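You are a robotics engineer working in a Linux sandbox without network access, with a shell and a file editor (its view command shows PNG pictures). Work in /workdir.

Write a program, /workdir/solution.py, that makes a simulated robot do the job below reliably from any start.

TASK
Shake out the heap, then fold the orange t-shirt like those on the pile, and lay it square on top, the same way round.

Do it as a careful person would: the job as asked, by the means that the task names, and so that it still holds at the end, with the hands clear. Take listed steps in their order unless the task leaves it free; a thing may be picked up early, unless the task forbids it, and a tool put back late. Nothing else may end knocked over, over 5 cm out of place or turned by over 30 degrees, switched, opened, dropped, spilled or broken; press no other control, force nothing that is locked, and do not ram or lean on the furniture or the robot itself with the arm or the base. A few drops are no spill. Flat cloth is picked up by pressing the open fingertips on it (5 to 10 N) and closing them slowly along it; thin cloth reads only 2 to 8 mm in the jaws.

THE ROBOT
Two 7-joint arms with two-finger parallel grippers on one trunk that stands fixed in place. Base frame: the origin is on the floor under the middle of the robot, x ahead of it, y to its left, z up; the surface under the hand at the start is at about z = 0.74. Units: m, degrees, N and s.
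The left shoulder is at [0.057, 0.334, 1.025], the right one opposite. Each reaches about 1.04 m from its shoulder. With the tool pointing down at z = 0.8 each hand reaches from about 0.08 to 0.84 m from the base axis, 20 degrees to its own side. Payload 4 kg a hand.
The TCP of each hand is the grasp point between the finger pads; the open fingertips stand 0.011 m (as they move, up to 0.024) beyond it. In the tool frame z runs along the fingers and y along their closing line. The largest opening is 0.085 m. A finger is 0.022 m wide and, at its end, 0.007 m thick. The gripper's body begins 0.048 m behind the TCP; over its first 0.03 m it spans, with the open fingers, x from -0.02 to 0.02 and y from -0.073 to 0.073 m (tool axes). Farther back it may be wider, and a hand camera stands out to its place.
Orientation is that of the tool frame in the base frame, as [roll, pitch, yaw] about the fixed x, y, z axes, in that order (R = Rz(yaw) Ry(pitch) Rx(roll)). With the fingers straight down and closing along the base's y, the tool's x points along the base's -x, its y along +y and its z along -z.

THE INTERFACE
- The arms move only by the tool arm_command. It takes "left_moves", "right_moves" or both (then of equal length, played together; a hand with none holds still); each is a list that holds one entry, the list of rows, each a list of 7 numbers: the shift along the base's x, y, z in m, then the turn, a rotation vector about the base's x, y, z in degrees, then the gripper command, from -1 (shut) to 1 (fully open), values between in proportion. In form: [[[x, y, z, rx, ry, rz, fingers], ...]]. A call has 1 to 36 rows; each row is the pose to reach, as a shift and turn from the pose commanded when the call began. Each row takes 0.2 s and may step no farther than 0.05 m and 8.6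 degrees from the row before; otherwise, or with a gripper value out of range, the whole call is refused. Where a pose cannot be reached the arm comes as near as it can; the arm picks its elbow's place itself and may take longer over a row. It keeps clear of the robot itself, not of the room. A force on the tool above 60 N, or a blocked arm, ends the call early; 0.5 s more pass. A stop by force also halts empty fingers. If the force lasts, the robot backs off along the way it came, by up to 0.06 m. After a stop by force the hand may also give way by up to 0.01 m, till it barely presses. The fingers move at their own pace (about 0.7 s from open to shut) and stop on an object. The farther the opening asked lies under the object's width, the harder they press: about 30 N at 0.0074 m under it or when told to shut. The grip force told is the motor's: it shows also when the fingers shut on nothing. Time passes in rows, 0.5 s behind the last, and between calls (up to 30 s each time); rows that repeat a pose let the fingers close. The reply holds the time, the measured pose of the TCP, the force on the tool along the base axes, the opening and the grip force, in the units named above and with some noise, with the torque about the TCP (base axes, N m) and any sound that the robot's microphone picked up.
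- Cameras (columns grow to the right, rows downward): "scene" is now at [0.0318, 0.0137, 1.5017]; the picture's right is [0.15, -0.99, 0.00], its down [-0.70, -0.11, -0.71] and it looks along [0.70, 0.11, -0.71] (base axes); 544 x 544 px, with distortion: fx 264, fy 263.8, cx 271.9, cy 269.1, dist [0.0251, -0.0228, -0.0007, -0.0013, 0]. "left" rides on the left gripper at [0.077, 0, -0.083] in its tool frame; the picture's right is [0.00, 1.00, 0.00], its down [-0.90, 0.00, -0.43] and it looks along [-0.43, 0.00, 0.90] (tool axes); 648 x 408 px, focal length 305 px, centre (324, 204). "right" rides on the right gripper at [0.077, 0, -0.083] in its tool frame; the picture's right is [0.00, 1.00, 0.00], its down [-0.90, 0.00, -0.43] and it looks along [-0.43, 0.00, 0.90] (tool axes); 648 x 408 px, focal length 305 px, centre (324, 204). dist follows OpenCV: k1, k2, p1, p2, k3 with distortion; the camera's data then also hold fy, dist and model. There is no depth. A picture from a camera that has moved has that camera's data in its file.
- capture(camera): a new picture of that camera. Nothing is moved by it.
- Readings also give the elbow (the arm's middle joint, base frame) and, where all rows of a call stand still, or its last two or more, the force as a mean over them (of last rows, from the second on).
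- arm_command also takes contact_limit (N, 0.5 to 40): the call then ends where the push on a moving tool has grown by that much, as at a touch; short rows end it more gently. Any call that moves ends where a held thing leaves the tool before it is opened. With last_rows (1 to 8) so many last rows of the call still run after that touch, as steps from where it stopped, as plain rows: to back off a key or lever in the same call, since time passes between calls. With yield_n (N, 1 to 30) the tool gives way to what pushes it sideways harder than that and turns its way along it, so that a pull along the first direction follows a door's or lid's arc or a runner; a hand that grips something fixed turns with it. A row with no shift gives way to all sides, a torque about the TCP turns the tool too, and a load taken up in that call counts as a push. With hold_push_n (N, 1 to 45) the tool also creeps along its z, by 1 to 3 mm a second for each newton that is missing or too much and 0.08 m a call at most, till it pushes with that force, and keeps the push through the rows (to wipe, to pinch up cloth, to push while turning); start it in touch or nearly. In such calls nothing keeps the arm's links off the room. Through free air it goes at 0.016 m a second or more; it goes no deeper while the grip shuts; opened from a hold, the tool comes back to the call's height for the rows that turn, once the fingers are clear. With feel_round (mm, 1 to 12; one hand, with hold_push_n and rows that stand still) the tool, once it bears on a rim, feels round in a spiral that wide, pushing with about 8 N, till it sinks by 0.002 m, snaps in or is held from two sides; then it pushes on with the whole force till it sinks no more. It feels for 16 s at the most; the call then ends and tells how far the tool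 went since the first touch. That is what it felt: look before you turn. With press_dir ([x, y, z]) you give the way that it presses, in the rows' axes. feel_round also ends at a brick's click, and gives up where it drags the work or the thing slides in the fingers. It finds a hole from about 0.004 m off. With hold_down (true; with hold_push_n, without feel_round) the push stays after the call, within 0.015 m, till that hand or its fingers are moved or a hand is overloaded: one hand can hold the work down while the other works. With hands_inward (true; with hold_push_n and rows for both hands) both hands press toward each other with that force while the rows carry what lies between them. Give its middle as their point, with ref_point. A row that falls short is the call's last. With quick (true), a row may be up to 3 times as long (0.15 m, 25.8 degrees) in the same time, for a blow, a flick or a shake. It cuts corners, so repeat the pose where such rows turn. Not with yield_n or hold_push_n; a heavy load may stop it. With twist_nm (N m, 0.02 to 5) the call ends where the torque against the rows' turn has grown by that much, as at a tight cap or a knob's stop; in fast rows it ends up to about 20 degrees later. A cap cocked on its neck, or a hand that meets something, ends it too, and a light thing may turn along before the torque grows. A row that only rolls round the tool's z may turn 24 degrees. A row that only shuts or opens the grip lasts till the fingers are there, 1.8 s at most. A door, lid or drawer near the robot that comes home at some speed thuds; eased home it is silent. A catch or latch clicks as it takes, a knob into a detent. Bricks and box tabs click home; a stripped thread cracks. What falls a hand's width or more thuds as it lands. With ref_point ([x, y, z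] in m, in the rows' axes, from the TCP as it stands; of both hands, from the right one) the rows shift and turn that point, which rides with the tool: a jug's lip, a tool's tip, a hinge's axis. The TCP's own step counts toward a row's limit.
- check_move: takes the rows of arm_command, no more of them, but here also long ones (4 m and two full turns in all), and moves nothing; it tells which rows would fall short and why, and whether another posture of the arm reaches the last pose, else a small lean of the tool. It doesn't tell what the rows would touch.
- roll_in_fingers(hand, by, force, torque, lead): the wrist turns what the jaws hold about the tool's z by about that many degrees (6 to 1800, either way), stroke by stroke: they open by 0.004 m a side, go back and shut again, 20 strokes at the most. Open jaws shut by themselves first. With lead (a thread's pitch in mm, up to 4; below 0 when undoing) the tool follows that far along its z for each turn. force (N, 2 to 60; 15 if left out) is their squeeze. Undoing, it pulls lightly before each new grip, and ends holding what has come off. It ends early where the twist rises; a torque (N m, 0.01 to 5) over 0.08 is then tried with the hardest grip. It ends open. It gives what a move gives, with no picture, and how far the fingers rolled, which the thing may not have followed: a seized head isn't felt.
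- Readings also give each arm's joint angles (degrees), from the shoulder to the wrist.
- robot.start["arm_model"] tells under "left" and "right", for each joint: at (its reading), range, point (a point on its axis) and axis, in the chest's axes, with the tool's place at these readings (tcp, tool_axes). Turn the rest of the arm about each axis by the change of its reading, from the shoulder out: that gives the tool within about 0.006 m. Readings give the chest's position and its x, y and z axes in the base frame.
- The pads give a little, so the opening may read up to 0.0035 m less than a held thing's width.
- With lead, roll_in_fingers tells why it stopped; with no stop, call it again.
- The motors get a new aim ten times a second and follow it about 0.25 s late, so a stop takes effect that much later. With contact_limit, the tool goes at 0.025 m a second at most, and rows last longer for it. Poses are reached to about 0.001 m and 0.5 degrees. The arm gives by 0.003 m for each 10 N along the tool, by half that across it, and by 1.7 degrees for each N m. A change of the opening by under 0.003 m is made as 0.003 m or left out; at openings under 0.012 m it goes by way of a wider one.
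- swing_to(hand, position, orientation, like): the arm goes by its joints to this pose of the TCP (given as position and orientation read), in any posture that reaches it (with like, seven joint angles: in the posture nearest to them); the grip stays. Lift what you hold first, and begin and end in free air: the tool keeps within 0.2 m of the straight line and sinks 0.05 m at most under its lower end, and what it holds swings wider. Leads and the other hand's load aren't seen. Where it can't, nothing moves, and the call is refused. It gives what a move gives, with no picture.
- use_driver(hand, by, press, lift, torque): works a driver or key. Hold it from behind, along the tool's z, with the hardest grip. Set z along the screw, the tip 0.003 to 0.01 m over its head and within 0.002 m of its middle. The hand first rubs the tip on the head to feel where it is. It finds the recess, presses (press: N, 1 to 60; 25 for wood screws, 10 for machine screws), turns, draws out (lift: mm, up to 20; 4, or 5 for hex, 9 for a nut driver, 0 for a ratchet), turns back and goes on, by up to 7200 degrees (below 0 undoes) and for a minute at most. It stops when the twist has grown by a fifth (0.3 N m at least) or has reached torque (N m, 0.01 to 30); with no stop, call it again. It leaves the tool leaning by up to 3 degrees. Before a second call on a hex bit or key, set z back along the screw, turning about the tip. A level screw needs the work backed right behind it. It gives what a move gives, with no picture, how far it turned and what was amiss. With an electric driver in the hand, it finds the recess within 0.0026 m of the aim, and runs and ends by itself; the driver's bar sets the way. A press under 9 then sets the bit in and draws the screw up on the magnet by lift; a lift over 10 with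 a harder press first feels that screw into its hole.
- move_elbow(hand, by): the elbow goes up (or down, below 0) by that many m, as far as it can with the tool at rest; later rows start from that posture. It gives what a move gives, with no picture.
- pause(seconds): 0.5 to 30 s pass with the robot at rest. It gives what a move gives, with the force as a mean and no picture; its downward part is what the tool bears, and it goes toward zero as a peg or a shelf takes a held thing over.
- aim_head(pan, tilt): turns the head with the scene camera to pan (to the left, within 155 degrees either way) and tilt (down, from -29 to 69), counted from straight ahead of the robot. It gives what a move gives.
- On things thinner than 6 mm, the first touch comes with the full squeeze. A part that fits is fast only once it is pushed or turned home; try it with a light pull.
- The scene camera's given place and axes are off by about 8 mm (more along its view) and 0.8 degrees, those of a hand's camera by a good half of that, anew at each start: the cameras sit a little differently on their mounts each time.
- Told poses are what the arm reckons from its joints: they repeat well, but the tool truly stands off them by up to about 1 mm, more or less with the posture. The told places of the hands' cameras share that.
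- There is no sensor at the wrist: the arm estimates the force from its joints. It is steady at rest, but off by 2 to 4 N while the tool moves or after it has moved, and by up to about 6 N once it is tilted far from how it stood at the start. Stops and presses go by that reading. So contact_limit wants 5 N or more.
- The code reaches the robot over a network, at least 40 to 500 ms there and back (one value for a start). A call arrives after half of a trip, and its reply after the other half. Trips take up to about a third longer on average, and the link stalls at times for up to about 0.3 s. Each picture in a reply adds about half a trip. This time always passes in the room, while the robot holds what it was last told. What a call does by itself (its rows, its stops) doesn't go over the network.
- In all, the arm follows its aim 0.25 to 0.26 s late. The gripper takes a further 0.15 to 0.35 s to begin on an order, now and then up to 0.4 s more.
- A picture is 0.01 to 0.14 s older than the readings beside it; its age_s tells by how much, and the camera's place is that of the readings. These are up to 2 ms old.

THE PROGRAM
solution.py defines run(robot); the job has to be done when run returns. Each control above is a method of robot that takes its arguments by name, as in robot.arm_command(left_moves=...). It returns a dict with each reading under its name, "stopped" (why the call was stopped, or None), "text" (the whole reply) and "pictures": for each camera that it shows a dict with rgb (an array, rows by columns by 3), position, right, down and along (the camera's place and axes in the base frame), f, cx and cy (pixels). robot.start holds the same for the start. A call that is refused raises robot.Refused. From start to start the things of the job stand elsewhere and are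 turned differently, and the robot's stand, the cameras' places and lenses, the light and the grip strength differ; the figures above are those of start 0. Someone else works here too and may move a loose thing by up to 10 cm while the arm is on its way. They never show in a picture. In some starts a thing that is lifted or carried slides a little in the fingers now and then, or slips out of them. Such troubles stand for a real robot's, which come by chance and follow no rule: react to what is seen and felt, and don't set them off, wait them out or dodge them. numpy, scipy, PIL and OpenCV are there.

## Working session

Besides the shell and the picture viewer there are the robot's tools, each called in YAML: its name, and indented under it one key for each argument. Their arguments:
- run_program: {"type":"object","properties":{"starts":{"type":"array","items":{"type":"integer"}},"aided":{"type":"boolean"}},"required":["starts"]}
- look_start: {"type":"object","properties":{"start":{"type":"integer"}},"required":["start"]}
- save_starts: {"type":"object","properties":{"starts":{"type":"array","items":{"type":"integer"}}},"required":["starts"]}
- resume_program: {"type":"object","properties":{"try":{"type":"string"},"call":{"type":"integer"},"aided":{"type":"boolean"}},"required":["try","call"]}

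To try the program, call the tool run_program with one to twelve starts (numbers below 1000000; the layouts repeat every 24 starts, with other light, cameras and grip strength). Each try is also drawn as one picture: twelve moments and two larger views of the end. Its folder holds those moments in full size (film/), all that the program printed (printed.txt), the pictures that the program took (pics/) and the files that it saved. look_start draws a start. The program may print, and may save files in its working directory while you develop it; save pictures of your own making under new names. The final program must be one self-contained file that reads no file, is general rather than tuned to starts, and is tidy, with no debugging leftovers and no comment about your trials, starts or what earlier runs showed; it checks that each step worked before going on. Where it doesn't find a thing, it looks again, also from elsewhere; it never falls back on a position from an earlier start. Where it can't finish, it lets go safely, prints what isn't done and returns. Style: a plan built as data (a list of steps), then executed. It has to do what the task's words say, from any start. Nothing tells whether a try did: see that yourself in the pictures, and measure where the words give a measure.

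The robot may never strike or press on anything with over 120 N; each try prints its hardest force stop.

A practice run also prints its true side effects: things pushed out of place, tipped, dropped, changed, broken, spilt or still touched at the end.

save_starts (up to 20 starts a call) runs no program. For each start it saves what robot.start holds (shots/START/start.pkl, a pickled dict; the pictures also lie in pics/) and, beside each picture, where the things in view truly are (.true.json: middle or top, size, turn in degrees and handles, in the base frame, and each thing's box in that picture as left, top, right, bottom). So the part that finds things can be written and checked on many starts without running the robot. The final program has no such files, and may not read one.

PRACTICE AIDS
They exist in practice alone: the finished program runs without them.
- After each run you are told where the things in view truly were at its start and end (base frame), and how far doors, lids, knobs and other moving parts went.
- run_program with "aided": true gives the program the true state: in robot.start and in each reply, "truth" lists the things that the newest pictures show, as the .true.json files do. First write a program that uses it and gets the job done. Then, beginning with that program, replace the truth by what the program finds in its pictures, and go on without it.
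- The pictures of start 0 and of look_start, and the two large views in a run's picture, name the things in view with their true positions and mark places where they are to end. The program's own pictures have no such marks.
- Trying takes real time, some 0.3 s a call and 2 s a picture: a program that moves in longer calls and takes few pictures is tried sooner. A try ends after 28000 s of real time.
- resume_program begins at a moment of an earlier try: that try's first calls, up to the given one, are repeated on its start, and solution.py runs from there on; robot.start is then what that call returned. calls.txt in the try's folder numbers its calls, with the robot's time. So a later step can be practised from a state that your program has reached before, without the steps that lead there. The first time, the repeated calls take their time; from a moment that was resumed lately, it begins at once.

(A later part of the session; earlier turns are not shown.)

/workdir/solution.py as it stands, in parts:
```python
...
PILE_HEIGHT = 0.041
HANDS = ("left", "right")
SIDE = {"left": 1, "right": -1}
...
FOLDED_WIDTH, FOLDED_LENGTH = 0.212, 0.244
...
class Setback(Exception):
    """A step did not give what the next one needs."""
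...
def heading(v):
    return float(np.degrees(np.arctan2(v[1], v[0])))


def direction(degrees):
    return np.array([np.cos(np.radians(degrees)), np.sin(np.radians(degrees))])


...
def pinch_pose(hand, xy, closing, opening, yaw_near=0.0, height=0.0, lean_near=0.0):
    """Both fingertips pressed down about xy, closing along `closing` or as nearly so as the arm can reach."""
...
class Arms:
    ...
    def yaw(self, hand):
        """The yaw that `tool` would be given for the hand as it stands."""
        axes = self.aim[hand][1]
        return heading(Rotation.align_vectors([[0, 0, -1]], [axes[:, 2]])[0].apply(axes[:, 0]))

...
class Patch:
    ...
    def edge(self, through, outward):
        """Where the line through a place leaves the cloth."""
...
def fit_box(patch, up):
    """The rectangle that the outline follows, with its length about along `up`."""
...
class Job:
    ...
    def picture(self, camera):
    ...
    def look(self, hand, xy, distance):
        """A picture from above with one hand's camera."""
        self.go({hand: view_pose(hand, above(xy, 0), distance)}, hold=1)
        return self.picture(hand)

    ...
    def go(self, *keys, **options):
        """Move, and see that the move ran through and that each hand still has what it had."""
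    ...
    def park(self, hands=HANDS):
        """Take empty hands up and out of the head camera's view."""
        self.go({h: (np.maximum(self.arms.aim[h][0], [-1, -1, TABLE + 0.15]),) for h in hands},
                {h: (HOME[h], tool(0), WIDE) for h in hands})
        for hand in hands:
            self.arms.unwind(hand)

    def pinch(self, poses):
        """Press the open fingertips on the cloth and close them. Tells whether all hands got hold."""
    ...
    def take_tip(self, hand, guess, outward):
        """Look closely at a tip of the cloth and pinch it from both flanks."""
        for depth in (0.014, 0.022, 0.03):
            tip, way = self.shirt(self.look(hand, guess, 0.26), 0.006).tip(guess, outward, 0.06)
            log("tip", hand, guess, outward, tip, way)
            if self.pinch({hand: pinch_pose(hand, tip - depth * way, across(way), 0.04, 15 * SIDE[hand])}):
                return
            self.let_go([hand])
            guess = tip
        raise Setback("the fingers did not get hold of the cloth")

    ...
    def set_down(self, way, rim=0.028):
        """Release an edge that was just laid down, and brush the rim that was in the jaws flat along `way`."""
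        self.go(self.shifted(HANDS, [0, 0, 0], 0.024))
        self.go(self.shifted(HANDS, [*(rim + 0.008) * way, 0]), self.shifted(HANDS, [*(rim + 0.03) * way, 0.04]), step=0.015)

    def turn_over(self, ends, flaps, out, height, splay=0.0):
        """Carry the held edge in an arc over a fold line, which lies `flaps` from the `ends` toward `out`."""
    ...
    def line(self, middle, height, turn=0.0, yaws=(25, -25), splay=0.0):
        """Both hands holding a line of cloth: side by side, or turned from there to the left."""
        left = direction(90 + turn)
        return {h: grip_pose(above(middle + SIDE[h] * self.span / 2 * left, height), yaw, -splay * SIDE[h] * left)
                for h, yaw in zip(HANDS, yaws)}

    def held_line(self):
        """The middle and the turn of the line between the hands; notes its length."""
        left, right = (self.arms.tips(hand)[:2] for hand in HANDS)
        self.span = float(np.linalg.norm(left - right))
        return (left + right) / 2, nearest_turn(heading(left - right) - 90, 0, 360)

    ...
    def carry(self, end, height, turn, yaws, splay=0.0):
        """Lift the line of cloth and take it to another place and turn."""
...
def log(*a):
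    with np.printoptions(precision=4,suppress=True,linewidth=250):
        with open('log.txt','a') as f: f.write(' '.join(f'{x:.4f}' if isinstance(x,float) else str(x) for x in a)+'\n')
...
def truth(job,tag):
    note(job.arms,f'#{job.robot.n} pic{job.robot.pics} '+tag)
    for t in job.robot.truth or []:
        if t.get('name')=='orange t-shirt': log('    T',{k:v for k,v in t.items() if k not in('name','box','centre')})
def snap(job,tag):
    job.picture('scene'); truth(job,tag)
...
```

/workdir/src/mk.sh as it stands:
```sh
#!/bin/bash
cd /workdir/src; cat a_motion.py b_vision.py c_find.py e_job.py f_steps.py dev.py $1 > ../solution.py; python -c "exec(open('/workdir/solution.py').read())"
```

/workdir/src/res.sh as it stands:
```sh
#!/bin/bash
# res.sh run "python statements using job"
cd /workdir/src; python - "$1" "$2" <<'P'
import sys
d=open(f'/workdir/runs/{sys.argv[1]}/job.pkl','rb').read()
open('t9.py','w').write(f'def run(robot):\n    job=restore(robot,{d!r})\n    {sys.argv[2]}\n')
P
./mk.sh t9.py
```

run_program:
  starts: [0,2,4,12,14,15,16,18,20,21,22,23]
  aided: true

```text
start 0: the program ran to its end; ended at 239 s after 106 calls; force stops 0; side effects: club shirt is still touched; picture: runs/014_start0/film.png
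truly, at the start (base frame, m): orange t-shirt middle [0.6, 0.022, 0.772], its own corners (two of the hem, then the upper outer ends) [[0.638, -0.027, 0.742], [0.6, 0.039, 0.741], [0.622, 0.132, 0.747], [0.67, 0.05, 0.753]], the middle of its top edge [0.625, 0.141, 0.744], 19% lying open; folded orange t-shirt middle [0.508, 0.322, 0.771], turned -79.0 degrees; folded orange t-shirt middle [0.519, 0.335, 0.75], turned -81.0 degrees
truly, at the end (base frame, m): orange t-shirt middle [0.452, -0.093, 0.751], its own corners (two of the hem, then the upper outer ends) [[0.382, -0.055, 0.747], [0.54, 0.031, 0.753], [0.666, -0.037, 0.741], [0.34, -0.27, 0.768]], the middle of its top edge [0.535, -0.258, 0.747], 58% lying open; green towel middle [0.726, -0.498, 0.758], its own corners [[0.632, -0.483, 0.741], [0.651, -0.561, 0.741], [0.822, -0.48, 0.741], [0.708, -0.357, 0.744]], 31% lying open; white basket middle [0.82, 0.32, 0.77], turned -90.0 degrees; folded orange t-shirt middle [0.508, 0.322, 0.771], turned -79.0 degrees; folded orange t-shirt middle [0.519, 0.335, 0.75], turned -81.0 degrees
truly, parts that move: light switch rocker turns from -7 (shut) to 7 (open) degrees: 7 at the start, 7 to 7 on the way, 7 at the end

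start 2: the program ran to its end; ended at 252 s after 106 calls; force stops 0; side effects: club shirt is still touched; picture: runs/014_start2/film.png
truly, at the start (base frame, m): orange t-shirt middle [0.573, -0.111, 0.772], its own corners (two of the hem, then the upper outer ends) [[0.595, -0.169, 0.742], [0.579, -0.094, 0.741], [0.628, -0.013, 0.747], [0.649, -0.105, 0.753]], the middle of its top edge [0.633, -0.005, 0.744], 19% lying open; folded orange t-shirt middle [0.465, 0.232, 0.771], turned -101.0 degrees; folded orange t-shirt middle [0.474, 0.228, 0.75], turned -104.0 degrees; green towel middle [0.676, -0.598, 0.758], its own corners [[0.581, -0.583, 0.741], [0.6, -0.661, 0.741], [0.771, -0.581, 0.741], [0.657, -0.457, 0.744]], 31% lying open
truly, at the end (base frame, m): orange t-shirt middle [0.46, -0.169, 0.749], its own corners (two of the hem, then the upper outer ends) [[0.434, -0.149, 0.772], [0.61, -0.144, 0.768], [0.637, -0.117, 0.741], [0.336, -0.348, 0.764]], the middle of its top edge [0.534, -0.318, 0.75], 52% lying open; white basket middle [0.77, 0.22, 0.77], turned -90.0 degrees; folded orange t-shirt middle [0.465, 0.232, 0.771], turned -101.0 degrees; folded orange t-shirt middle [0.474, 0.228, 0.75], turned -104.0 degrees; green towel middle [0.676, -0.598, 0.758], its own corners [[0.581, -0.583, 0.741], [0.6, -0.661, 0.741], [0.771, -0.581, 0.741], [0.657, -0.457, 0.744]], 31% lying open
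truly, parts that move: light switch rocker turns from -7 (shut) to 7 (open) degrees: 7 at the start, 7 to 7 on the way, 7 at the end

start 4: the program ran to its end; ended at 240 s after 106 calls; force stops 0; side effects: club shirt is still touched; picture: runs/014_start4/film.png
truly, at the start (base frame, m): orange t-shirt middle [0.485, -0.121, 0.772], its own corners (two of the hem, then the upper outer ends) [[0.51, -0.177, 0.742], [0.49, -0.104, 0.741], [0.535, -0.02, 0.747], [0.56, -0.112, 0.753]], the middle of its top edge [0.54, -0.012, 0.744], 19% lying open; folded orange t-shirt middle [0.433, 0.251, 0.771], turned -87.0 degrees; folded orange t-shirt middle [0.443, 0.257, 0.75], turned -90.0 degrees; white basket middle [0.72, 0.22, 0.77], turned -90.0 degrees
truly, at the end (base frame, m): orange t-shirt middle [0.439, -0.137, 0.75], its own corners (two of the hem, then the upper outer ends) [[0.353, -0.11, 0.755], [0.533, 0.015, 0.754], [0.628, -0.084, 0.741], [0.327, -0.307, 0.759]], the middle of its top edge [0.524, -0.3, 0.749], 56% lying open; white basket middle [0.72, 0.22, 0.77], turned -90.0 degrees; folded orange t-shirt middle [0.433, 0.251, 0.771], turned -87.0 degrees; folded orange t-shirt middle [0.443, 0.257, 0.75], turned -90.0 degrees; green towel middle [0.626, -0.598, 0.758], its own corners [[0.532, -0.583, 0.741], [0.551, -0.661, 0.741], [0.722, -0.58, 0.741], [0.608, -0.457, 0.744]], 31% lying open
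truly, parts that move: light switch rocker turns from -7 (shut) to 7 (open) degrees: 7 at the start, 7 to 7 on the way, 7 at the end

start 12: the program ran to its end; ended at 242 s after 103 calls; force stops 0; side effects: club shirt is still touched; picture: runs/014_start12/film.png
truly, at the start (base frame, m): orange t-shirt middle [0.454, -0.047, 0.772], its own corners (two of the hem, then the upper outer ends) [[0.477, -0.104, 0.742], [0.46, -0.03, 0.741], [0.508, 0.052, 0.747], [0.53, -0.04, 0.753]], the middle of its top edge [0.513, 0.06, 0.744], 19% lying open; folded orange t-shirt middle [0.457, 0.299, 0.771], turned -92.0 degrees; folded orange t-shirt middle [0.466, 0.301, 0.75], turned -95.0 degrees
truly, at the end (base frame, m): orange t-shirt middle [0.521, -0.266, 0.788], its own corners (two of the hem, then the upper outer ends) [[0.498, -0.424, 0.993], [0.632, -0.31, 0.753], [0.48, -0.059, 0.749], [0.482, -0.306, 0.741]], the middle of its top edge [0.602, -0.134, 0.753], 26% lying open; green towel middle [0.676, -0.548, 0.758], its own corners [[0.582, -0.533, 0.741], [0.601, -0.611, 0.741], [0.772, -0.53, 0.741], [0.658, -0.407, 0.744]], 31% lying open; folded orange t-shirt middle [0.457, 0.299, 0.771], turned -92.0 degrees; folded orange t-shirt middle [0.466, 0.301, 0.75], turned -95.0 degrees; spare battery middle [0.55, -0.721, 0.769], turned -78.0 degrees; blue case middle [0.395, -0.665, 0.755], turned -90.0 degrees; smoke stopper middle [0.635, -0.717, 0.763], turned -86.0 degrees; propeller tool middle [0.55, -0.793, 0.765], turned -102.0 degrees; white basket middle [0.77, 0.27, 0.77], turned -90.0 degrees; action camera middle [0.635, -0.787, 0.761], turned -94.0 degrees
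truly, parts that move: light switch rocker turns from -7 (shut) to 7 (open) degrees: 7 at the start, 7 to 7 on the way, 7 at the end

start 14: the program ran to its end; ended at 241 s after 96 calls; force stops 0; side effects: club shirt is still touched; picture: runs/014_start14/film.png
truly, at the start (base frame, m): orange t-shirt middle [0.596, -0.09, 0.772], its own corners (two of the hem, then the upper outer ends) [[0.634, -0.139, 0.742], [0.597, -0.073, 0.741], [0.621, 0.019, 0.747], [0.667, -0.064, 0.753]], the middle of its top edge [0.624, 0.028, 0.744], 19% lying open; folded orange t-shirt middle [0.48, 0.217, 0.771], turned -89.0 degrees; folded orange t-shirt middle [0.489, 0.222, 0.75], turned -91.0 degrees
truly, at the end (base frame, m): orange t-shirt middle [0.509, -0.352, 0.8], its own corners (two of the hem, then the upper outer ends) [[0.569, -0.516, 0.964], [0.571, -0.404, 0.742], [0.525, -0.22, 0.745], [0.562, -0.328, 0.741]], the middle of its top edge [0.501, -0.197, 0.757], 23% lying open; green towel middle [0.726, -0.598, 0.758], its own corners [[0.632, -0.583, 0.741], [0.651, -0.661, 0.741], [0.822, -0.58, 0.741], [0.708, -0.457, 0.744]], 31% lying open; spare battery middle [0.6, -0.771, 0.769], turned -78.0 degrees; blue case middle [0.445, -0.715, 0.755], turned -90.0 degrees; smoke stopper middle [0.685, -0.767, 0.763], turned -86.0 degrees; folded orange t-shirt middle [0.48, 0.217, 0.771], turned -89.0 degrees; folded orange t-shirt middle [0.489, 0.222, 0.75], turned -91.0 degrees; propeller tool middle [0.6, -0.843, 0.765], turned -102.0 degrees; action camera middle [0.685, -0.837, 0.761], turned -94.0 degrees
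truly, parts that move: light switch rocker turns from -7 (shut) to 7 (open) degrees: 7 at the start, 7 to 7 on the way, 7 at the end

start 15: the program ran to its end; ended at 409 s after 164 calls; force stops 0; side effects: pit towel was pushed out of place; picture: runs/014_start15/film.png
truly, at the start (base frame, m): orange t-shirt middle [0.513, -0.071, 0.772], its own corners (two of the hem, then the upper outer ends) [[0.532, -0.13, 0.742], [0.52, -0.055, 0.741], [0.574, 0.024, 0.747], [0.589, -0.07, 0.753]], the middle of its top edge [0.579, 0.032, 0.744], 19% lying open; folded orange t-shirt middle [0.432, 0.255, 0.771], turned -78.0 degrees; folded orange t-shirt middle [0.443, 0.268, 0.75], turned -81.0 degrees; white basket middle [0.72, 0.27, 0.77], turned -90.0 degrees
truly, at the end (base frame, m): orange t-shirt middle [0.486, 0.25, 0.793], its own corners (two of the hem, then the upper outer ends) [[0.581, 0.307, 0.781], [0.597, 0.222, 0.808], [0.564, 0.242, 0.806], [0.551, 0.247, 0.798]], the middle of its top edge [0.487, 0.293, 0.8], 28% lying open; folded orange t-shirt middle [0.46, 0.255, 0.771], turned -72.0 degrees; folded orange t-shirt middle [0.469, 0.268, 0.75], turned -75.0 degrees; green towel middle [0.426, 0.167, 0.792], its own corners [[0.243, 0.117, 0.741], [0.334, 0.15, 0.769], [0.535, 0.256, 0.828], [0.443, 0.326, 0.807]], 50% lying open; spare battery middle [0.5, -0.721, 0.769], turned -78.0 degrees; smoke stopper middle [0.585, -0.717, 0.763], turned -86.0 degrees; white basket middle [0.72, 0.27, 0.77], turned -90.0 degrees; blue case middle [0.345, -0.665, 0.755], turned -90.0 degrees; propeller tool middle [0.5, -0.793, 0.765], turned -102.0 degrees; action camera middle [0.585, -0.787, 0.761], turned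 -94.0 degrees; light switch rocker middle [0.885, 0.3, 1.193], turned to 7.0 degrees (shut -7.0, open 7.0)
truly, parts that move: light switch rocker turns from -7 (shut) to 7 (open) degrees: 7 at the start, 7 to 7 on the way, 7 at the end

start 16: the program ran to its end; ended at 231 s after 105 calls; force stops 0; side effects: club shirt is still touched; picture: runs/014_start16/film.png
truly, at the start (base frame, m): orange t-shirt middle [0.546, -0.152, 0.772], its own corners (two of the hem, then the upper outer ends) [[0.578, -0.204, 0.742], [0.549, -0.135, 0.741], [0.581, -0.045, 0.747], [0.619, -0.132, 0.753]], the middle of its top edge [0.585, -0.036, 0.744], 19% lying open; folded orange t-shirt middle [0.48, 0.157, 0.771], turned -86.0 degrees; folded orange t-shirt middle [0.491, 0.164, 0.75], turned -89.0 degrees; white basket middle [0.77, 0.17, 0.77], turned -90.0 degrees
truly, at the end (base frame, m): orange t-shirt middle [0.436, -0.238, 0.75], its own corners (two of the hem, then the upper outer ends) [[0.367, -0.221, 0.759], [0.552, -0.102, 0.751], [0.674, -0.165, 0.74], [0.333, -0.412, 0.753]], the middle of its top edge [0.524, -0.395, 0.75], 58% lying open; white basket middle [0.77, 0.17, 0.77], turned -90.0 degrees; folded orange t-shirt middle [0.48, 0.157, 0.771], turned -86.0 degrees; folded orange t-shirt middle [0.491, 0.164, 0.75], turned -89.0 degrees; green towel middle [0.676, -0.648, 0.758], its own corners [[0.582, -0.633, 0.741], [0.601, -0.711, 0.741], [0.772, -0.63, 0.741], [0.658, -0.507, 0.744]], 31% lying open
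truly, parts that move: light switch rocker turns from -7 (shut) to 7 (open) degrees: 7 at the start, 7 to 7 on the way, 7 at the end

start 18: the program ran to its end; ended at 568 s after 223 calls; force stops 0; side effects: club shirt is still touched; picture: runs/014_start18/film.png
truly, at the start (base frame, m): orange t-shirt middle [0.51, 0.0, 0.772], its own corners (two of the hem, then the upper outer ends) [[0.555, -0.042, 0.742], [0.509, 0.018, 0.741], [0.517, 0.112, 0.747], [0.576, 0.038, 0.753]], the middle of its top edge [0.518, 0.122, 0.744], 19% lying open; folded orange t-shirt middle [0.461, 0.267, 0.771], turned -94.0 degrees; folded orange t-shirt middle [0.47, 0.267, 0.75], turned -96.0 degrees
truly, at the end (base frame, m): orange t-shirt middle [0.518, -0.17, 0.746], its own corners (two of the hem, then the upper outer ends) [[0.321, -0.013, 0.773], [0.324, -0.337, 0.762], [0.667, -0.376, 0.75], [0.637, -0.002, 0.767]], the middle of its top edge [0.714, -0.183, 0.742], 80% lying open; white basket middle [0.77, 0.27, 0.77], turned -90.0 degrees; green towel middle [0.676, -0.548, 0.758], its own corners [[0.582, -0.533, 0.741], [0.601, -0.611, 0.741], [0.772, -0.53, 0.741], [0.658, -0.407, 0.744]], 31% lying open; folded orange t-shirt middle [0.461, 0.268, 0.771], turned -94.0 degrees; folded orange t-shirt middle [0.47, 0.267, 0.75], turned -96.0 degrees
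truly, parts that move: light switch rocker turns from -7 (shut) to 7 (open) degrees: 7 at the start, 7 to 7 on the way, 7 at the end

start 20: the program ran to its end; ended at 467 s after 209 calls; force stops 0; side effects: club shirt is still touched; picture: runs/014_start20/film.png
truly, at the start (base frame, m): orange t-shirt middle [0.619, -0.069, 0.772], its own corners (two of the hem, then the upper outer ends) [[0.666, -0.109, 0.742], [0.616, -0.052, 0.741], [0.62, 0.043, 0.747], [0.682, -0.028, 0.753]], the middle of its top edge [0.62, 0.052, 0.744], 19% lying open; folded orange t-shirt middle [0.493, 0.257, 0.771], turned -87.0 degrees; folded orange t-shirt middle [0.503, 0.263, 0.75], turned -89.0 degrees
truly, at the end (base frame, m): orange t-shirt middle [0.405, -0.226, 0.734], its own corners (two of the hem, then the upper outer ends) [[0.607, -0.079, 0.742], [0.615, -0.326, 0.755], [0.404, -0.388, 0.748], [0.292, -0.007, 0.686]], the middle of its top edge [0.282, -0.277, 0.641], 59% lying open; green towel middle [0.726, -0.548, 0.758], its own corners [[0.632, -0.533, 0.741], [0.651, -0.611, 0.741], [0.822, -0.53, 0.741], [0.708, -0.407, 0.744]], 31% lying open; folded orange t-shirt middle [0.493, 0.257, 0.771], turned -87.0 degrees; folded orange t-shirt middle [0.503, 0.263, 0.75], turned -89.0 degrees; white basket middle [0.82, 0.27, 0.77], turned -90.0 degrees; spare battery middle [0.6, -0.721, 0.769], turned -78.0 degrees; smoke stopper middle [0.685, -0.717, 0.763], turned -86.0 degrees; blue case middle [0.445, -0.665, 0.755], turned -90.0 degrees
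truly, parts that move: light switch rocker turns from -7 (shut) to 7 (open) degrees: 7 at the start, 7 to 7 on the way, 7 at the end

start 21: the program ran to its end; ended at 257 s after 121 calls; force stops 0; side effects: club shirt is still touched; picture: runs/014_start21/film.png
truly, at the start (base frame, m): orange t-shirt middle [0.614, -0.018, 0.772], its own corners (two of the hem, then the upper outer ends) [[0.662, -0.056, 0.742], [0.61, -0.001, 0.741], [0.609, 0.094, 0.747], [0.675, 0.026, 0.753]], the middle of its top edge [0.609, 0.104, 0.744], 19% lying open; folded orange t-shirt middle [0.566, 0.328, 0.771], turned -84.0 degrees; folded orange t-shirt middle [0.578, 0.337, 0.75], turned -86.0 degrees
truly, at the end (base frame, m): orange t-shirt middle [0.525, -0.093, 0.75], its own corners (two of the hem, then the upper outer ends) [[0.779, -0.047, 0.741], [0.684, -0.267, 0.746], [0.387, -0.231, 0.757], [0.632, 0.031, 0.762]], the middle of its top edge [0.353, 0.015, 0.746], 59% lying open; green towel middle [0.776, -0.498, 0.758], its own corners [[0.681, -0.483, 0.741], [0.7, -0.561, 0.741], [0.871, -0.481, 0.741], [0.757, -0.357, 0.744]], 31% lying open; white basket middle [0.87, 0.32, 0.77], turned -90.0 degrees; folded orange t-shirt middle [0.566, 0.328, 0.771], turned -84.0 degrees; folded orange t-shirt middle [0.578, 0.337, 0.75], turned -86.0 degrees
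truly, parts that move: light switch rocker turns from -7 (shut) to 7 (open) degrees: 7 at the start, 7 to 7 on the way, 7 at the end

start 22: the program ran to its end; ended at 406 s after 203 calls; force stops 0; side effects: club shirt is still touched; picture: runs/014_start22/film.png
truly, at the start (base frame, m): orange t-shirt middle [0.613, -0.07, 0.772], its own corners (two of the hem, then the upper outer ends) [[0.667, -0.1, 0.742], [0.607, -0.054, 0.741], [0.591, 0.04, 0.747], [0.667, -0.017, 0.753]], the middle of its top edge [0.589, 0.049, 0.744], 19% lying open; folded orange t-shirt middle [0.546, 0.26, 0.771], turned -93.0 degrees; folded orange t-shirt middle [0.555, 0.261, 0.75], turned -96.0 degrees
truly, at the end (base frame, m): orange t-shirt middle [0.487, -0.214, 0.748], its own corners (two of the hem, then the upper outer ends) [[0.688, -0.046, 0.745], [0.702, -0.323, 0.741], [0.496, -0.299, 0.771], [0.341, -0.037, 0.779]], the middle of its top edge [0.377, -0.272, 0.748], 66% lying open; green towel middle [0.776, -0.548, 0.758], its own corners [[0.681, -0.533, 0.741], [0.7, -0.611, 0.741], [0.871, -0.531, 0.741], [0.757, -0.407, 0.744]], 31% lying open; folded orange t-shirt middle [0.546, 0.26, 0.771], turned -93.0 degrees; folded orange t-shirt middle [0.555, 0.261, 0.75], turned -96.0 degrees; white basket middle [0.87, 0.27, 0.77], turned -90.0 degrees; smoke stopper middle [0.735, -0.717, 0.763], turned -86.0 degrees; spare battery middle [0.65, -0.721, 0.769], turned -78.0 degrees; blue case middle [0.495, -0.665, 0.755], turned -90.0 degrees
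truly, parts that move: light switch rocker turns from -7 (shut) to 7 (open) degrees: 7 at the start, 7 to 7 on the way, 7 at the end

start 23: the program ran to its end; ended at 500 s after 200 calls; force stops 0; side effects: none; picture: runs/014_start23/film.png
truly, at the start (base frame, m): orange t-shirt middle [0.463, -0.119, 0.772], its own corners (two of the hem, then the upper outer ends) [[0.494, -0.172, 0.742], [0.466, -0.102, 0.741], [0.5, -0.013, 0.747], [0.536, -0.101, 0.753]], the middle of its top edge [0.503, -0.004, 0.744], 19% lying open; folded orange t-shirt middle [0.396, 0.22, 0.771], turned -97.0 degrees; folded orange t-shirt middle [0.406, 0.217, 0.75], turned -100.0 degrees; white basket middle [0.72, 0.22, 0.77], turned -90.0 degrees; light switch rocker middle [0.886, 0.25, 1.193], turned to 7.0 degrees (shut -7.0, open 7.0)
truly, at the end (base frame, m): orange t-shirt middle [0.359, 0.195, 0.797], its own corners (two of the hem, then the upper outer ends) [[0.504, 0.259, 0.808], [0.476, 0.126, 0.794], [0.357, 0.22, 0.788], [0.199, 0.218, 0.759]], the middle of its top edge [0.445, 0.15, 0.812], 30% lying open; green towel middle [0.626, -0.598, 0.758], its own corners [[0.531, -0.583, 0.741], [0.55, -0.661, 0.741], [0.721, -0.581, 0.741], [0.607, -0.458, 0.744]], 31% lying open; folded orange t-shirt middle [0.396, 0.22, 0.771], turned -97.0 degrees; folded orange t-shirt middle [0.406, 0.217, 0.75], turned -100.0 degrees; spare battery middle [0.5, -0.771, 0.769], turned -78.0 degrees; white basket middle [0.72, 0.22, 0.77], turned -90.0 degrees; smoke stopper middle [0.585, -0.767, 0.763], turned -86.0 degrees; blue case middle [0.345, -0.715, 0.755], turned -90.0 degrees
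truly, parts that move: light switch rocker turns from -7 (shut) to 7 (open) degrees: 7 at the start, 7 to 7 on the way, 7 at the end
```

```bash
cd /workdir; for s in 0 2 4 12 14 15 16 18 20 21 22 23; do echo "== $s: $(grep -E '^span|SETBACK|^side|Error|==' runs/014_start$s/log.txt | sed -E 's/ l:\[.*g0\.[0-9]+ ?//; s/^\[.*clk ([0-9]+)\.[0-9]\] //; s/== #([0-9]+) /#\1:/; s/^span ([a-z]+) (0\...)[0-9]*/\1\2/; s/^side (0\....)[0-9] (.)[a-z]+ .*\] .* (.)[a-z]+ (.)[a-z]+$/[\1 \2\3\4]/; s/SETBACK /!!/' | cut -c1-34 | tr '\n' ' ')"; done; python vw.py '014_*' laid 12 0.0042
```

```text
== 0: #0:survey #26:pick_up #34:shake_out #43:open_out slant0.46 [0.079 FFF] hem0.29 [0.108 FFF] side0.40 [0.143 FTF] side0.25 [0.095 FFF] !!the right hand fell short 
== 2: #0:survey #26:pick_up #34:shake_out #43:open_out slant0.47 [0.086 FFF] hem0.32 [0.128 FFF] side0.41 [0.135 FTF] side0.24 [0.085 FFF] !!the right hand fell short 
== 4: #0:survey #26:pick_up #34:shake_out #43:open_out slant0.47 [0.078 FFF] hem0.31 [0.113 FFF] side0.40 [0.133 FTF] side0.27 [0.087 FFF] !!the right hand fell short 
== 12: #0:survey #26:pick_up #34:shake_out #43:open_out slant0.47 [0.077 FFF] !!the cloth slipped out of the fin #59:pick_upstopped in row 6 (left  #59:shake_outstopped in row 6 (lef #69:open_out diagonal0.47 [0.100 FFF] side0.38 [0.144 FTT] !!the cloth lies out of reach #93:pick_up #93:shake_out 
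== 14: #0:survey #26:pick_up #34:shake_out #43:open_out slant0.46 [0.079 FFF] !!the cloth slipped out of the fin #60:pick_upstopped in row 2 (right #60:shake_outstopped in row 2 (rig #70:open_out diagonal0.45 [0.089 FFF] !!the cloth slipped out of the fin #86:pick_upstopped in row 7 (left  #86:shake_outstopped in row 7 (lef 
== 15: #0:survey #26:pick_up #34:shake_out #43:open_out slant0.47 [0.090 FFF] hem0.32 [0.140 FFF] side0.41 [0.143 TTF] side0.34 [0.119 FFF] side0.39 [0.160 TTF] #117:fold_first_side #129:fold_second_side #137:fold_in_half #146:stack 
== 16: #0:survey #26:pick_up #34:shake_out #43:open_out slant0.47 [0.083 FFF] hem0.33 [0.130 FFF] side0.40 [0.127 FTF] side0.26 [0.085 FFF] !!the right hand fell short 
== 18: #0:survey #26:pick_up #34:shake_out #43:open_out slant0.44 [0.112 FFT] !!the cloth slipped out of the fin #60:pick_upstopped in row 4 (left  #60:shake_outstopped in row 4 (lef #70:open_out diagonal0.47 [0.103 FTF] side0.38 [0.103 FFF] hem0.47 [0.078 FTF] side0.33 [0.118 FFF] side0.30 [0.145 FTF] side0.44 [0.136 FFF] side0.33 [0.149 FTF] side0.43 [0.131 FFF] side0.33 [0.144 FTF] !!the shirt did not come to lie fl 
== 20: #0:survey #26:pick_up #34:shake_out #43:open_out slant0.41 [0.083 FFT] hem0.45 [0.119 FTF] side0.32 [0.114 FFF] side0.25 [0.125 FTF] side0.29 [0.120 FFF] side0.21 [0.111 FTF] side0.29 [0.119 FFF] side0.25 [0.106 FTF] side0.30 [0.110 FFF] !!the shirt did not come to lie fl 
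== 21: #0:survey #26:pick_up #34:shake_out #43:open_out slant0.44 [0.079 FFF] !!the shirt is still tangled #52:pick_up #60:shake_out #69:open_out slant0.46 [0.128 TFF] side0.43 [0.144 FTT] side0.22 [0.096 FFF] !!the right hand fell short 
== 22: #0:survey #26:pick_up #34:shake_out #43:open_out slant0.42 [0.078 FFF] hem0.45 [0.129 FTF] side0.43 [0.126 FFF] side0.32 [0.152 FTF] side0.35 [0.132 FFF] side0.25 [0.128 FTF] side0.32 [0.127 FFF] side0.28 [0.114 FTF] side0.30 [0.127 FFF] !!the shirt did not come to lie fl 
== 23: #0:survey #25:pick_up #33:shake_out #42:open_out slant0.46 [0.077 FFF] hem0.30 [0.143 FFF] side0.40 [0.153 TTF] side0.38 [0.137 TFF] side0.40 [0.147 FTF] side0.40 [0.142 TFF] side0.39 [0.143 TTF] #153:fold_first_side #165:fold_second_side #173:fold_in_half #182:stack 
```

View /workdir/view/a.png

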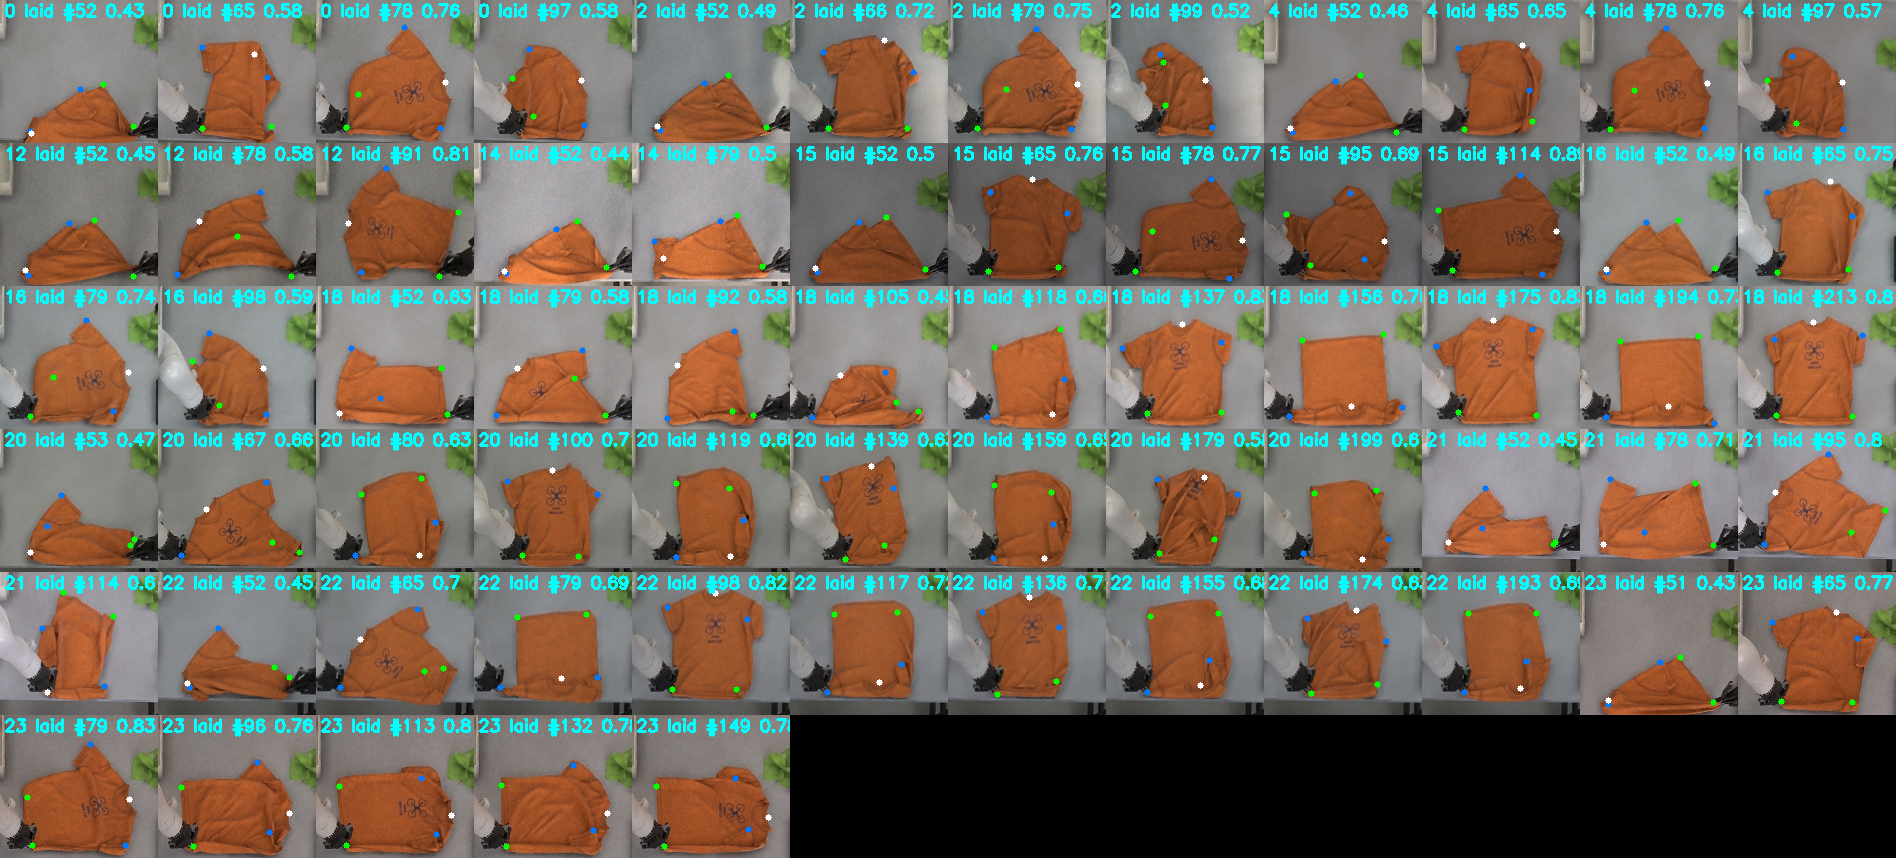

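```bash
cd /workdir; python vw.py '014_start15,014_start23' flat,hang1:r,fold1,fold2,pulled,close3,over:r,close4:p 8 0.0028; for s in 15 23; do grep -vE '^    T|\] (down|closed|stretch)' runs/014_start$s/log.txt | sed -E 's/ l:\[.*g0\.[0-9]+ ?//; s/np.float64//g; s/array//g; s/([0-9]\.[0-9]{3})[0-9]+/\1/g' | grep -v ^tip | tail -26 | cut -c1-260; done
```

```text
side 0.119 False [0.262 0.070] -0.137 False False
span side 0.391
[ 3631s clk 284.3] #114 pic25 laid
side 0.160 True [0.358 0.088 ] -0.061 True False
[ 3679s clk 292.0] == #117 fold_first_side
[ 3681s clk 292.0] #118 pic26 flat
flat {'left': ([0.516, 0.038]), 'right': ([ 0.616, -0.418])} [ 0.608 -0.422] [ 0.484 -0.308] 0.467
[ 4001s clk 307.3] #123 pic27 hang1
[ 4198s clk 326.9] == #129 fold_second_side
[ 4201s clk 326.9] #130 pic28 fold1
second [0.301 0.   ] 2.624 True [0.372 0.052] {'left': ([0.568 , 0.010]), 'right': ([ 0.638 , -0.318])} [(0.267), (0.322)]
[ 4296s clk 336.9] #134 pic29 laid2
[ 4343s clk 345.0] == #137 fold_in_half
[ 4345s clk 345.0] #138 pic30 fold2
strip [ 0.423 -0.181] -88.406 0.219 0.419 {'left': ([0.337, 0.03  ]), 'right': ([0.497, 0.029])} {'left': (0.475), 'right': (0.415)} 0.006
[ 4444s clk 354.6] #142 pic31 pulled
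half {'left': ([ 0.343, -0.203 ]), 'right': ([ 0.502, -0.157])} -0.040 {'left': (0.198), 'right': (0.180)} {'left': ([ 0.342, -0.149]), 'right': ([ 0.501, -0.126])}
[ 4593s clk 368.8] == #146 stack
[ 4596s clk 368.8] #147 pic32 fold3
[ 4604s clk 373.2] #150 pic34 close3
packet [ 0.419 -0.081] -92.309 0.232 0.209 0.045 {'left': (0.133), 'right': (0.107)} pile [0.424 0.250] 11.019 0.200 0.227
[ 4974s clk 389.9] #155 pic35 over
[ 5084s clk 393.8] #157 pic36 laid4
[ 5226s clk 405.6] #162 pic37 close4
[ 5231s clk 408.7] #164 pic38 done
[ 5231s clk 408.7] end #164
side 0.142 True [0.297 0.054] 0.072 False False
span side 0.396
[ 4867s clk 370.3] #149 pic29 laid
side 0.143 True [0.289 0.050] -0.084 True False
[ 4910s clk 382.6] == #153 fold_first_side
[ 4912s clk 382.6] #154 pic30 flat
flat {'left': ([ 0.532, -0.008]), 'right': ([ 0.579, -0.444])} [ 0.54  -0.456] [ 0.461 -0.336] 0.438
[ 5073s clk 398.6] #160 pic31 hang1
[ 5185s clk 414.0] == #165 fold_second_side
[ 5187s clk 414.0] #166 pic32 fold1
second [0.292 0.    ] 2.462 True [0.308 0.092] {'left': ([ 0.578 , -0.023]), 'right': ([ 0.642, -0.296])} [(0.284), (0.337)]
[ 5282s clk 425.3] #170 pic33 laid2
[ 5325s clk 434.3] == #173 fold_in_half
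[ 5327s clk 434.3] #174 pic34 fold2
strip [ 0.407 -0.235] -89.709 0.210 0.459 {'left': ([ 0.326, -0.004 ]), 'right': ([ 0.486, -0.006 ])} {'left': (0.450), 'right': (0.457)} 0.003
[ 5397s clk 443.9] #178 pic35 pulled
half {'left': ([ 0.327, -0.214 ]), 'right': ([ 0.487, -0.233])} -0.006 {'left': (0.204), 'right': (0.191)} {'left': ([ 0.327, -0.196]), 'right': ([ 0.487, -0.182])}
[ 5519s clk 458.9] == #182 stack
[ 5521s clk 458.9] #183 pic36 fold3
[ 5529s clk 462.9] #186 pic38 close3
packet [ 0.413 -0.108 ] -91.319 0.220 0.245 0.073 {'left': (0.119), 'right': (0.133)} pile [0.391 0.222] -7.937 0.204 0.230
[ 5675s clk 478.7] #191 pic39 over
[ 5726s clk 483.3] #193 pic40 laid4
[ 5773s clk 496.3] #198 pic41 close4
[ 5778s clk 499.5] #200 pic42 done
[ 5778s clk 499.5] end #200
```

View /workdir/view/a.png

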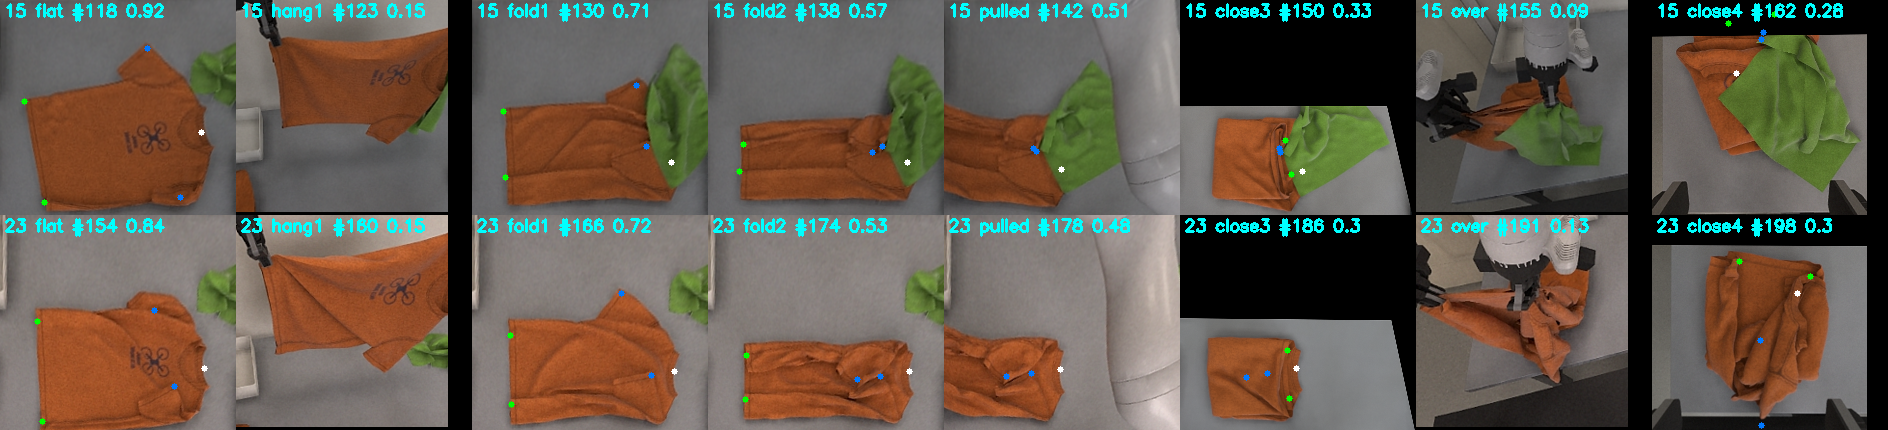

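```bash
cd /workdir; grep -E "down|closed" runs/014_start23/log.txt | tail -8 | cut -c1-200; cat > src/x1.py <<'P'

def half_old(job):
    shirt = job.shirt(job.picture("scene"), 0.008)
    strip = fit_box(shirt, direction(90))
    up = job.up = strip.up
    hem = {h: shirt.edge(strip.at(0, 0.082 * SIDE[h]), -up) for h in HANDS}
    if not job.pinch({h: pinch_pose(h, hem[h] + 0.006 * up, up, 0.036, 0, 0.001, 12 * SIDE[h]) for h in HANDS}):
        raise Setback("the fingers did not get hold of the cloth")
    fold = np.mean([shirt.edge(hem[h], up) @ up for h in HANDS]) - FOLDED_LENGTH + 0.012
    flaps = {h: fold - hem[h] @ up - 0.024 for h in HANDS}
    ends = {h: hem[h] + (fold + flaps[h] - hem[h] @ up) * up for h in HANDS}
    job.turn_over(ends, flaps, -up, 0.018, 12)
    job.set_down(up, 0.024)
    job.park()

def stack(job):
    """Lift the folded shirt by its fold and lay it on the pile, front up."""
    shirt = job.shirt(job.picture("scene"), 0.012)
    shirt = job.shirt(job.look("right", shirt.centre, 0.4), 0.012)
    truth(job, "close3")
    packet, pile = fit_box(shirt, job.up), job.pile
    up = packet.up
    folds = {h: shirt.edge(packet.at(0, -0.08 * SIDE[h]), -up) for h in HANDS}
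    log("packet", packet.centre, heading(up), packet.width, packet.length, folds, "pile", pile.centre, heading(pile.up), pile.width, pile.length)
    if not job.pinch({h: pinch_pose(h, folds[h] + 0.013 * up, up, 0.046, 0, 0.002, -15 * SIDE[h] * np.sign(up[1])) for h in HANDS}):
        raise Setback("the fingers did not get hold of the cloth")
    turn, hang = heading(pile.up), packet.length - 0.03
    yaws = [job.arms.yaw(h) + turn - job.held_line()[1] for h in HANDS]
    job.carry(np.array([pile.centre[0], job.pile_edge - 0.1]), PILE_HEIGHT + hang + 0.06, turn, yaws, 15)
    snap(job, "hang4")

    def at(along, height):
        return job.line(pile.at(0.003 - FOLDED_LENGTH / 2 + 0.025 + along, 0), PILE_HEIGHT + height, turn, yaws, 15)

    job.go(at(hang + 0.015, hang + 0.045), hold=3)
    snap(job, "over")
    job.go(at(hang + 0.01, hang + 0.025), at(0.5 * hang, 0.62 * hang), at(0.1 * hang, 0.05), at(0, 0.02), step=0.025)
    snap(job, "laid4")
    job.set_down(-pile.up, 0.025)
    job.park()
    job.look("left", pile.centre, 0.4); truth(job, "close4")
P
cd src; ./res.sh 011_start8 "play(job,[half_old,stack])"; cat x1.py >> ../solution.py
```

```text
[ 4934s clk 387.6] down l:[0.534, -0.024, 0.765] F[1.6, -1.9, 4.3] g0.0351 r:[0.577, -0.43, 0.765] F[1.0, -1.1, 5.7] g0.0351 
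[ 4960s clk 389.2] closed l:[0.535, -0.025, 0.766] F[0.9, -2.4, 3.6] g0.0032 r:[0.577, -0.429, 0.766] F[1.2, 0.1, 2.9] g0.0028 
[ 5200s clk 418.9] down l:[0.57, -0.024, 0.764] F[1.7, -4.2, 6.7] g0.0407 r:[0.634, -0.299, 0.765] F[2.0, -0.4, 5.7] g0.0405 
[ 5220s clk 420.6] closed l:[0.57, -0.025, 0.766] F[0.4, -1.9, 4.4] g0.0024 r:[0.633, -0.299, 0.766] F[1.4, 1.3, 4.2] g0.0032 
[ 5338s clk 439.2] down l:[0.327, -0.01, 0.767] F[-0.3, -1.5, 4.7] g0.0364 r:[0.486, -0.013, 0.768] F[0.7, -1.1, 4.9] g0.0364 
[ 5351s clk 440.7] closed l:[0.327, -0.01, 0.769] F[0.5, -3.8, 1.7] g0.0024 r:[0.487, -0.013, 0.77] F[0.2, -1.3, 5.5] g0.0024 
[ 5546s clk 468.5] down l:[0.333, -0.204, 0.77] F[0.0, -2.8, 7.7] g0.0468 r:[0.491, -0.213, 0.767] F[1.5, 2.2, 9.6] g0.0612 
[ 5577s clk 470.6] closed l:[0.332, -0.204, 0.772] F[1.1, -3.6, 7.5] g0.0032 r:[0.492, -0.211, 0.772] F[-0.1, 3.2, 15.2] g0.0140 
```

resume_program:
  try: "011_start8"
  call: 91
  aided: true

```text
start 8: the program ran to its end; ended at 233 s after 23 calls; force stops 0; side effects: none; picture: runs/015_start8/film.png
truly, at the start (base frame, m): orange t-shirt middle [0.513, 0.078, 0.772], its own corners (two of the hem, then the upper outer ends) [[0.539, 0.022, 0.742], [0.518, 0.094, 0.741], [0.561, 0.179, 0.747], [0.588, 0.088, 0.753]], the middle of its top edge [0.565, 0.188, 0.744], 19% lying open; folded orange t-shirt middle [0.523, 0.379, 0.771], turned -76.0 degrees; folded orange t-shirt middle [0.534, 0.392, 0.75], turned -78.0 degrees
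truly, at the end (base frame, m): orange t-shirt middle [0.49, 0.38, 0.796], its own corners (two of the hem, then the upper outer ends) [[0.543, 0.477, 0.784], [0.549, 0.294, 0.784], [0.573, 0.385, 0.785], [0.502, 0.386, 0.786]], the middle of its top edge [0.615, 0.457, 0.785], 29% lying open; folded orange t-shirt middle [0.523, 0.379, 0.771], turned -76.0 degrees; blue case middle [0.445, -0.565, 0.755], turned -90.0 degrees; spare battery middle [0.6, -0.621, 0.769], turned -78.0 degrees; green towel middle [0.726, -0.448, 0.758], its own corners [[0.632, -0.433, 0.741], [0.651, -0.511, 0.741], [0.822, -0.43, 0.741], [0.708, -0.307, 0.744]], 31% lying open; smoke stopper middle [0.685, -0.617, 0.763], turned -86.0 degrees; propeller tool middle [0.6, -0.693, 0.765], turned -102.0 degrees; action camera middle [0.685, -0.687, 0.761], turned -94.0 degrees
truly, parts that move: light switch rocker turns from -7 (shut) to 7 (open) degrees: 7 at the start, 7 to 7 on the way, 7 at the end
```

```bash
cd /workdir; sed -E 's/np.float64//g; s/array//g; s/([0-9]\.[0-9]{3})[0-9]+/\1/g' runs/015_start8/log.txt | tail -15 | cut -c1-290; python vw.py '015_*' close3,hang4:r,over:r,laid4:r,close4:p 5 0.0016
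```

```text
[ 1065s clk 202.5] == #7 stack l:[0.5, 0.45, 1.03] F[-0.8, -1.0, 0.2] g0.084 r:[0.5, -0.449, 1.03] F[-1.4, 0.1, 0.7] g0.085 
[ 1074s clk 206.6] #10 pic3 close3 l:[0.5, 0.45, 1.03] F[-1.1, -0.7, 0.1] g0.084 r:[0.39, 0.063, 1.042] F[-2.3, -1.4, -0.1] g0.085 
    T {'corners': [[0.323, -0.043, 0.752], [0.536, -0.054, 0.747], [0.54, 0.184, 0.752], [0.334, 0.16, 0.751]], 'top_z': 0.787, 'own_corners': [[0.525, 0.179, 0.758], [0.357, 0.144, 0.762], [0.447, 0.12, 0.752], [0.465, 0.028, 0.756]], 'lies_open': 0.28, 'neck': [0.488, 0.177, 0.742]}
packet [0.438 0.062] 87.777 0.212 0.230 {'left': ([ 0.513, -0.054 ]), 'right': ([ 0.354 , -0.046])} pile [0.513 0.374] 13.618 0.197 0.229
[ 1087s clk 210.8] down l:[0.515, -0.042, 0.77] F[-0.2, 0.1, 11.7] g0.046 r:[0.356, -0.033, 0.767] F[0.0, -1.5, 9.4] g0.046 
[ 1111s clk 212.5] closed l:[0.516, -0.042, 0.773] F[0.6, 0.4, 13.4] g0.013 r:[0.356, -0.032, 0.77] F[-2.5, -1.0, 7.8] g0.009 
[ 1171s clk 216.5] #14 pic4 hang4 l:[0.494, 0.229, 1.066] F[1.4, -1.6, 0.4] g0.007 r:[0.533, 0.074, 1.065] F[-2.3, -0.9, -1.0] g0.005 
    T {'corners': [[0.432, 0.24, 0.861], [0.472, 0.058, 0.884], [0.545, 0.05, 1.047], [0.512, 0.246, 0.996]], 'top_z': 1.066, 'own_corners': [[0.455, 0.229, 0.846], [0.49, 0.074, 0.88], [0.512, 0.163, 0.866], [0.493, 0.174, 0.958]], 'lies_open': 0.09, 'neck': [0.519, 0.197, 0.807]}
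[ 1208s clk 219.3] #16 pic5 over l:[0.613, 0.48, 1.05] F[1.4, -0.9, 0.1] g0.007 r:[0.642, 0.315, 1.043] F[-2.7, -1.4, 0.0] g0.005 
    T {'corners': [[0.558, 0.491, 0.844], [0.601, 0.303, 0.869], [0.677, 0.319, 0.965], [0.633, 0.497, 0.944]], 'top_z': 1.053, 'own_corners': [[0.582, 0.481, 0.83], [0.611, 0.323, 0.865], [0.636, 0.411, 0.854], [0.61, 0.422, 0.939]], 'lies_open': 0.1, 'neck': [0.662, 0.449, 0.796]}
[ 1259s clk 222.8] #18 pic6 laid4 l:[0.403, 0.43, 0.825] F[2.2, 0.4, 5.9] g0.007 r:[0.441, 0.274, 0.824] F[1.9, -0.9, 1.7] g0.005 
    T {'corners': [[0.389, 0.449, 0.799], [0.447, 0.248, 0.805], [0.626, 0.304, 0.782], [0.598, 0.498, 0.793]], 'top_z': 0.827, 'own_corners': [[0.549, 0.476, 0.786], [0.549, 0.293, 0.784], [0.573, 0.385, 0.785], [0.503, 0.386, 0.786]], 'lies_open': 0.27, 'neck': [0.625, 0.452, 0.784]}
[ 1315s clk 232.7] #23 pic7 close4 l:[0.459, 0.374, 1.041] F[0.4, 0.6, 2.0] g0.085 r:[0.5, -0.449, 1.03] F[-1.9, -0.7, 0.0] g0.084 
    T {'corners': [[0.364, 0.436, 0.802], [0.419, 0.242, 0.793], [0.627, 0.305, 0.785], [0.595, 0.499, 0.794]], 'top_z': 0.821, 'own_corners': [[0.543, 0.477, 0.784], [0.549, 0.294, 0.784], [0.573, 0.385, 0.785], [0.502, 0.386, 0.786]], 'lies_open': 0.29, 'neck': [0.615, 0.457, 0.785]}
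[ 1315s clk 232.7] end #23 l:[0.459, 0.374, 1.041] F[0.4, 0.6, 2.0] g0.085 r:[0.5, -0.449, 1.03] F[-1.9, -0.7, 0.0] g0.084 
```

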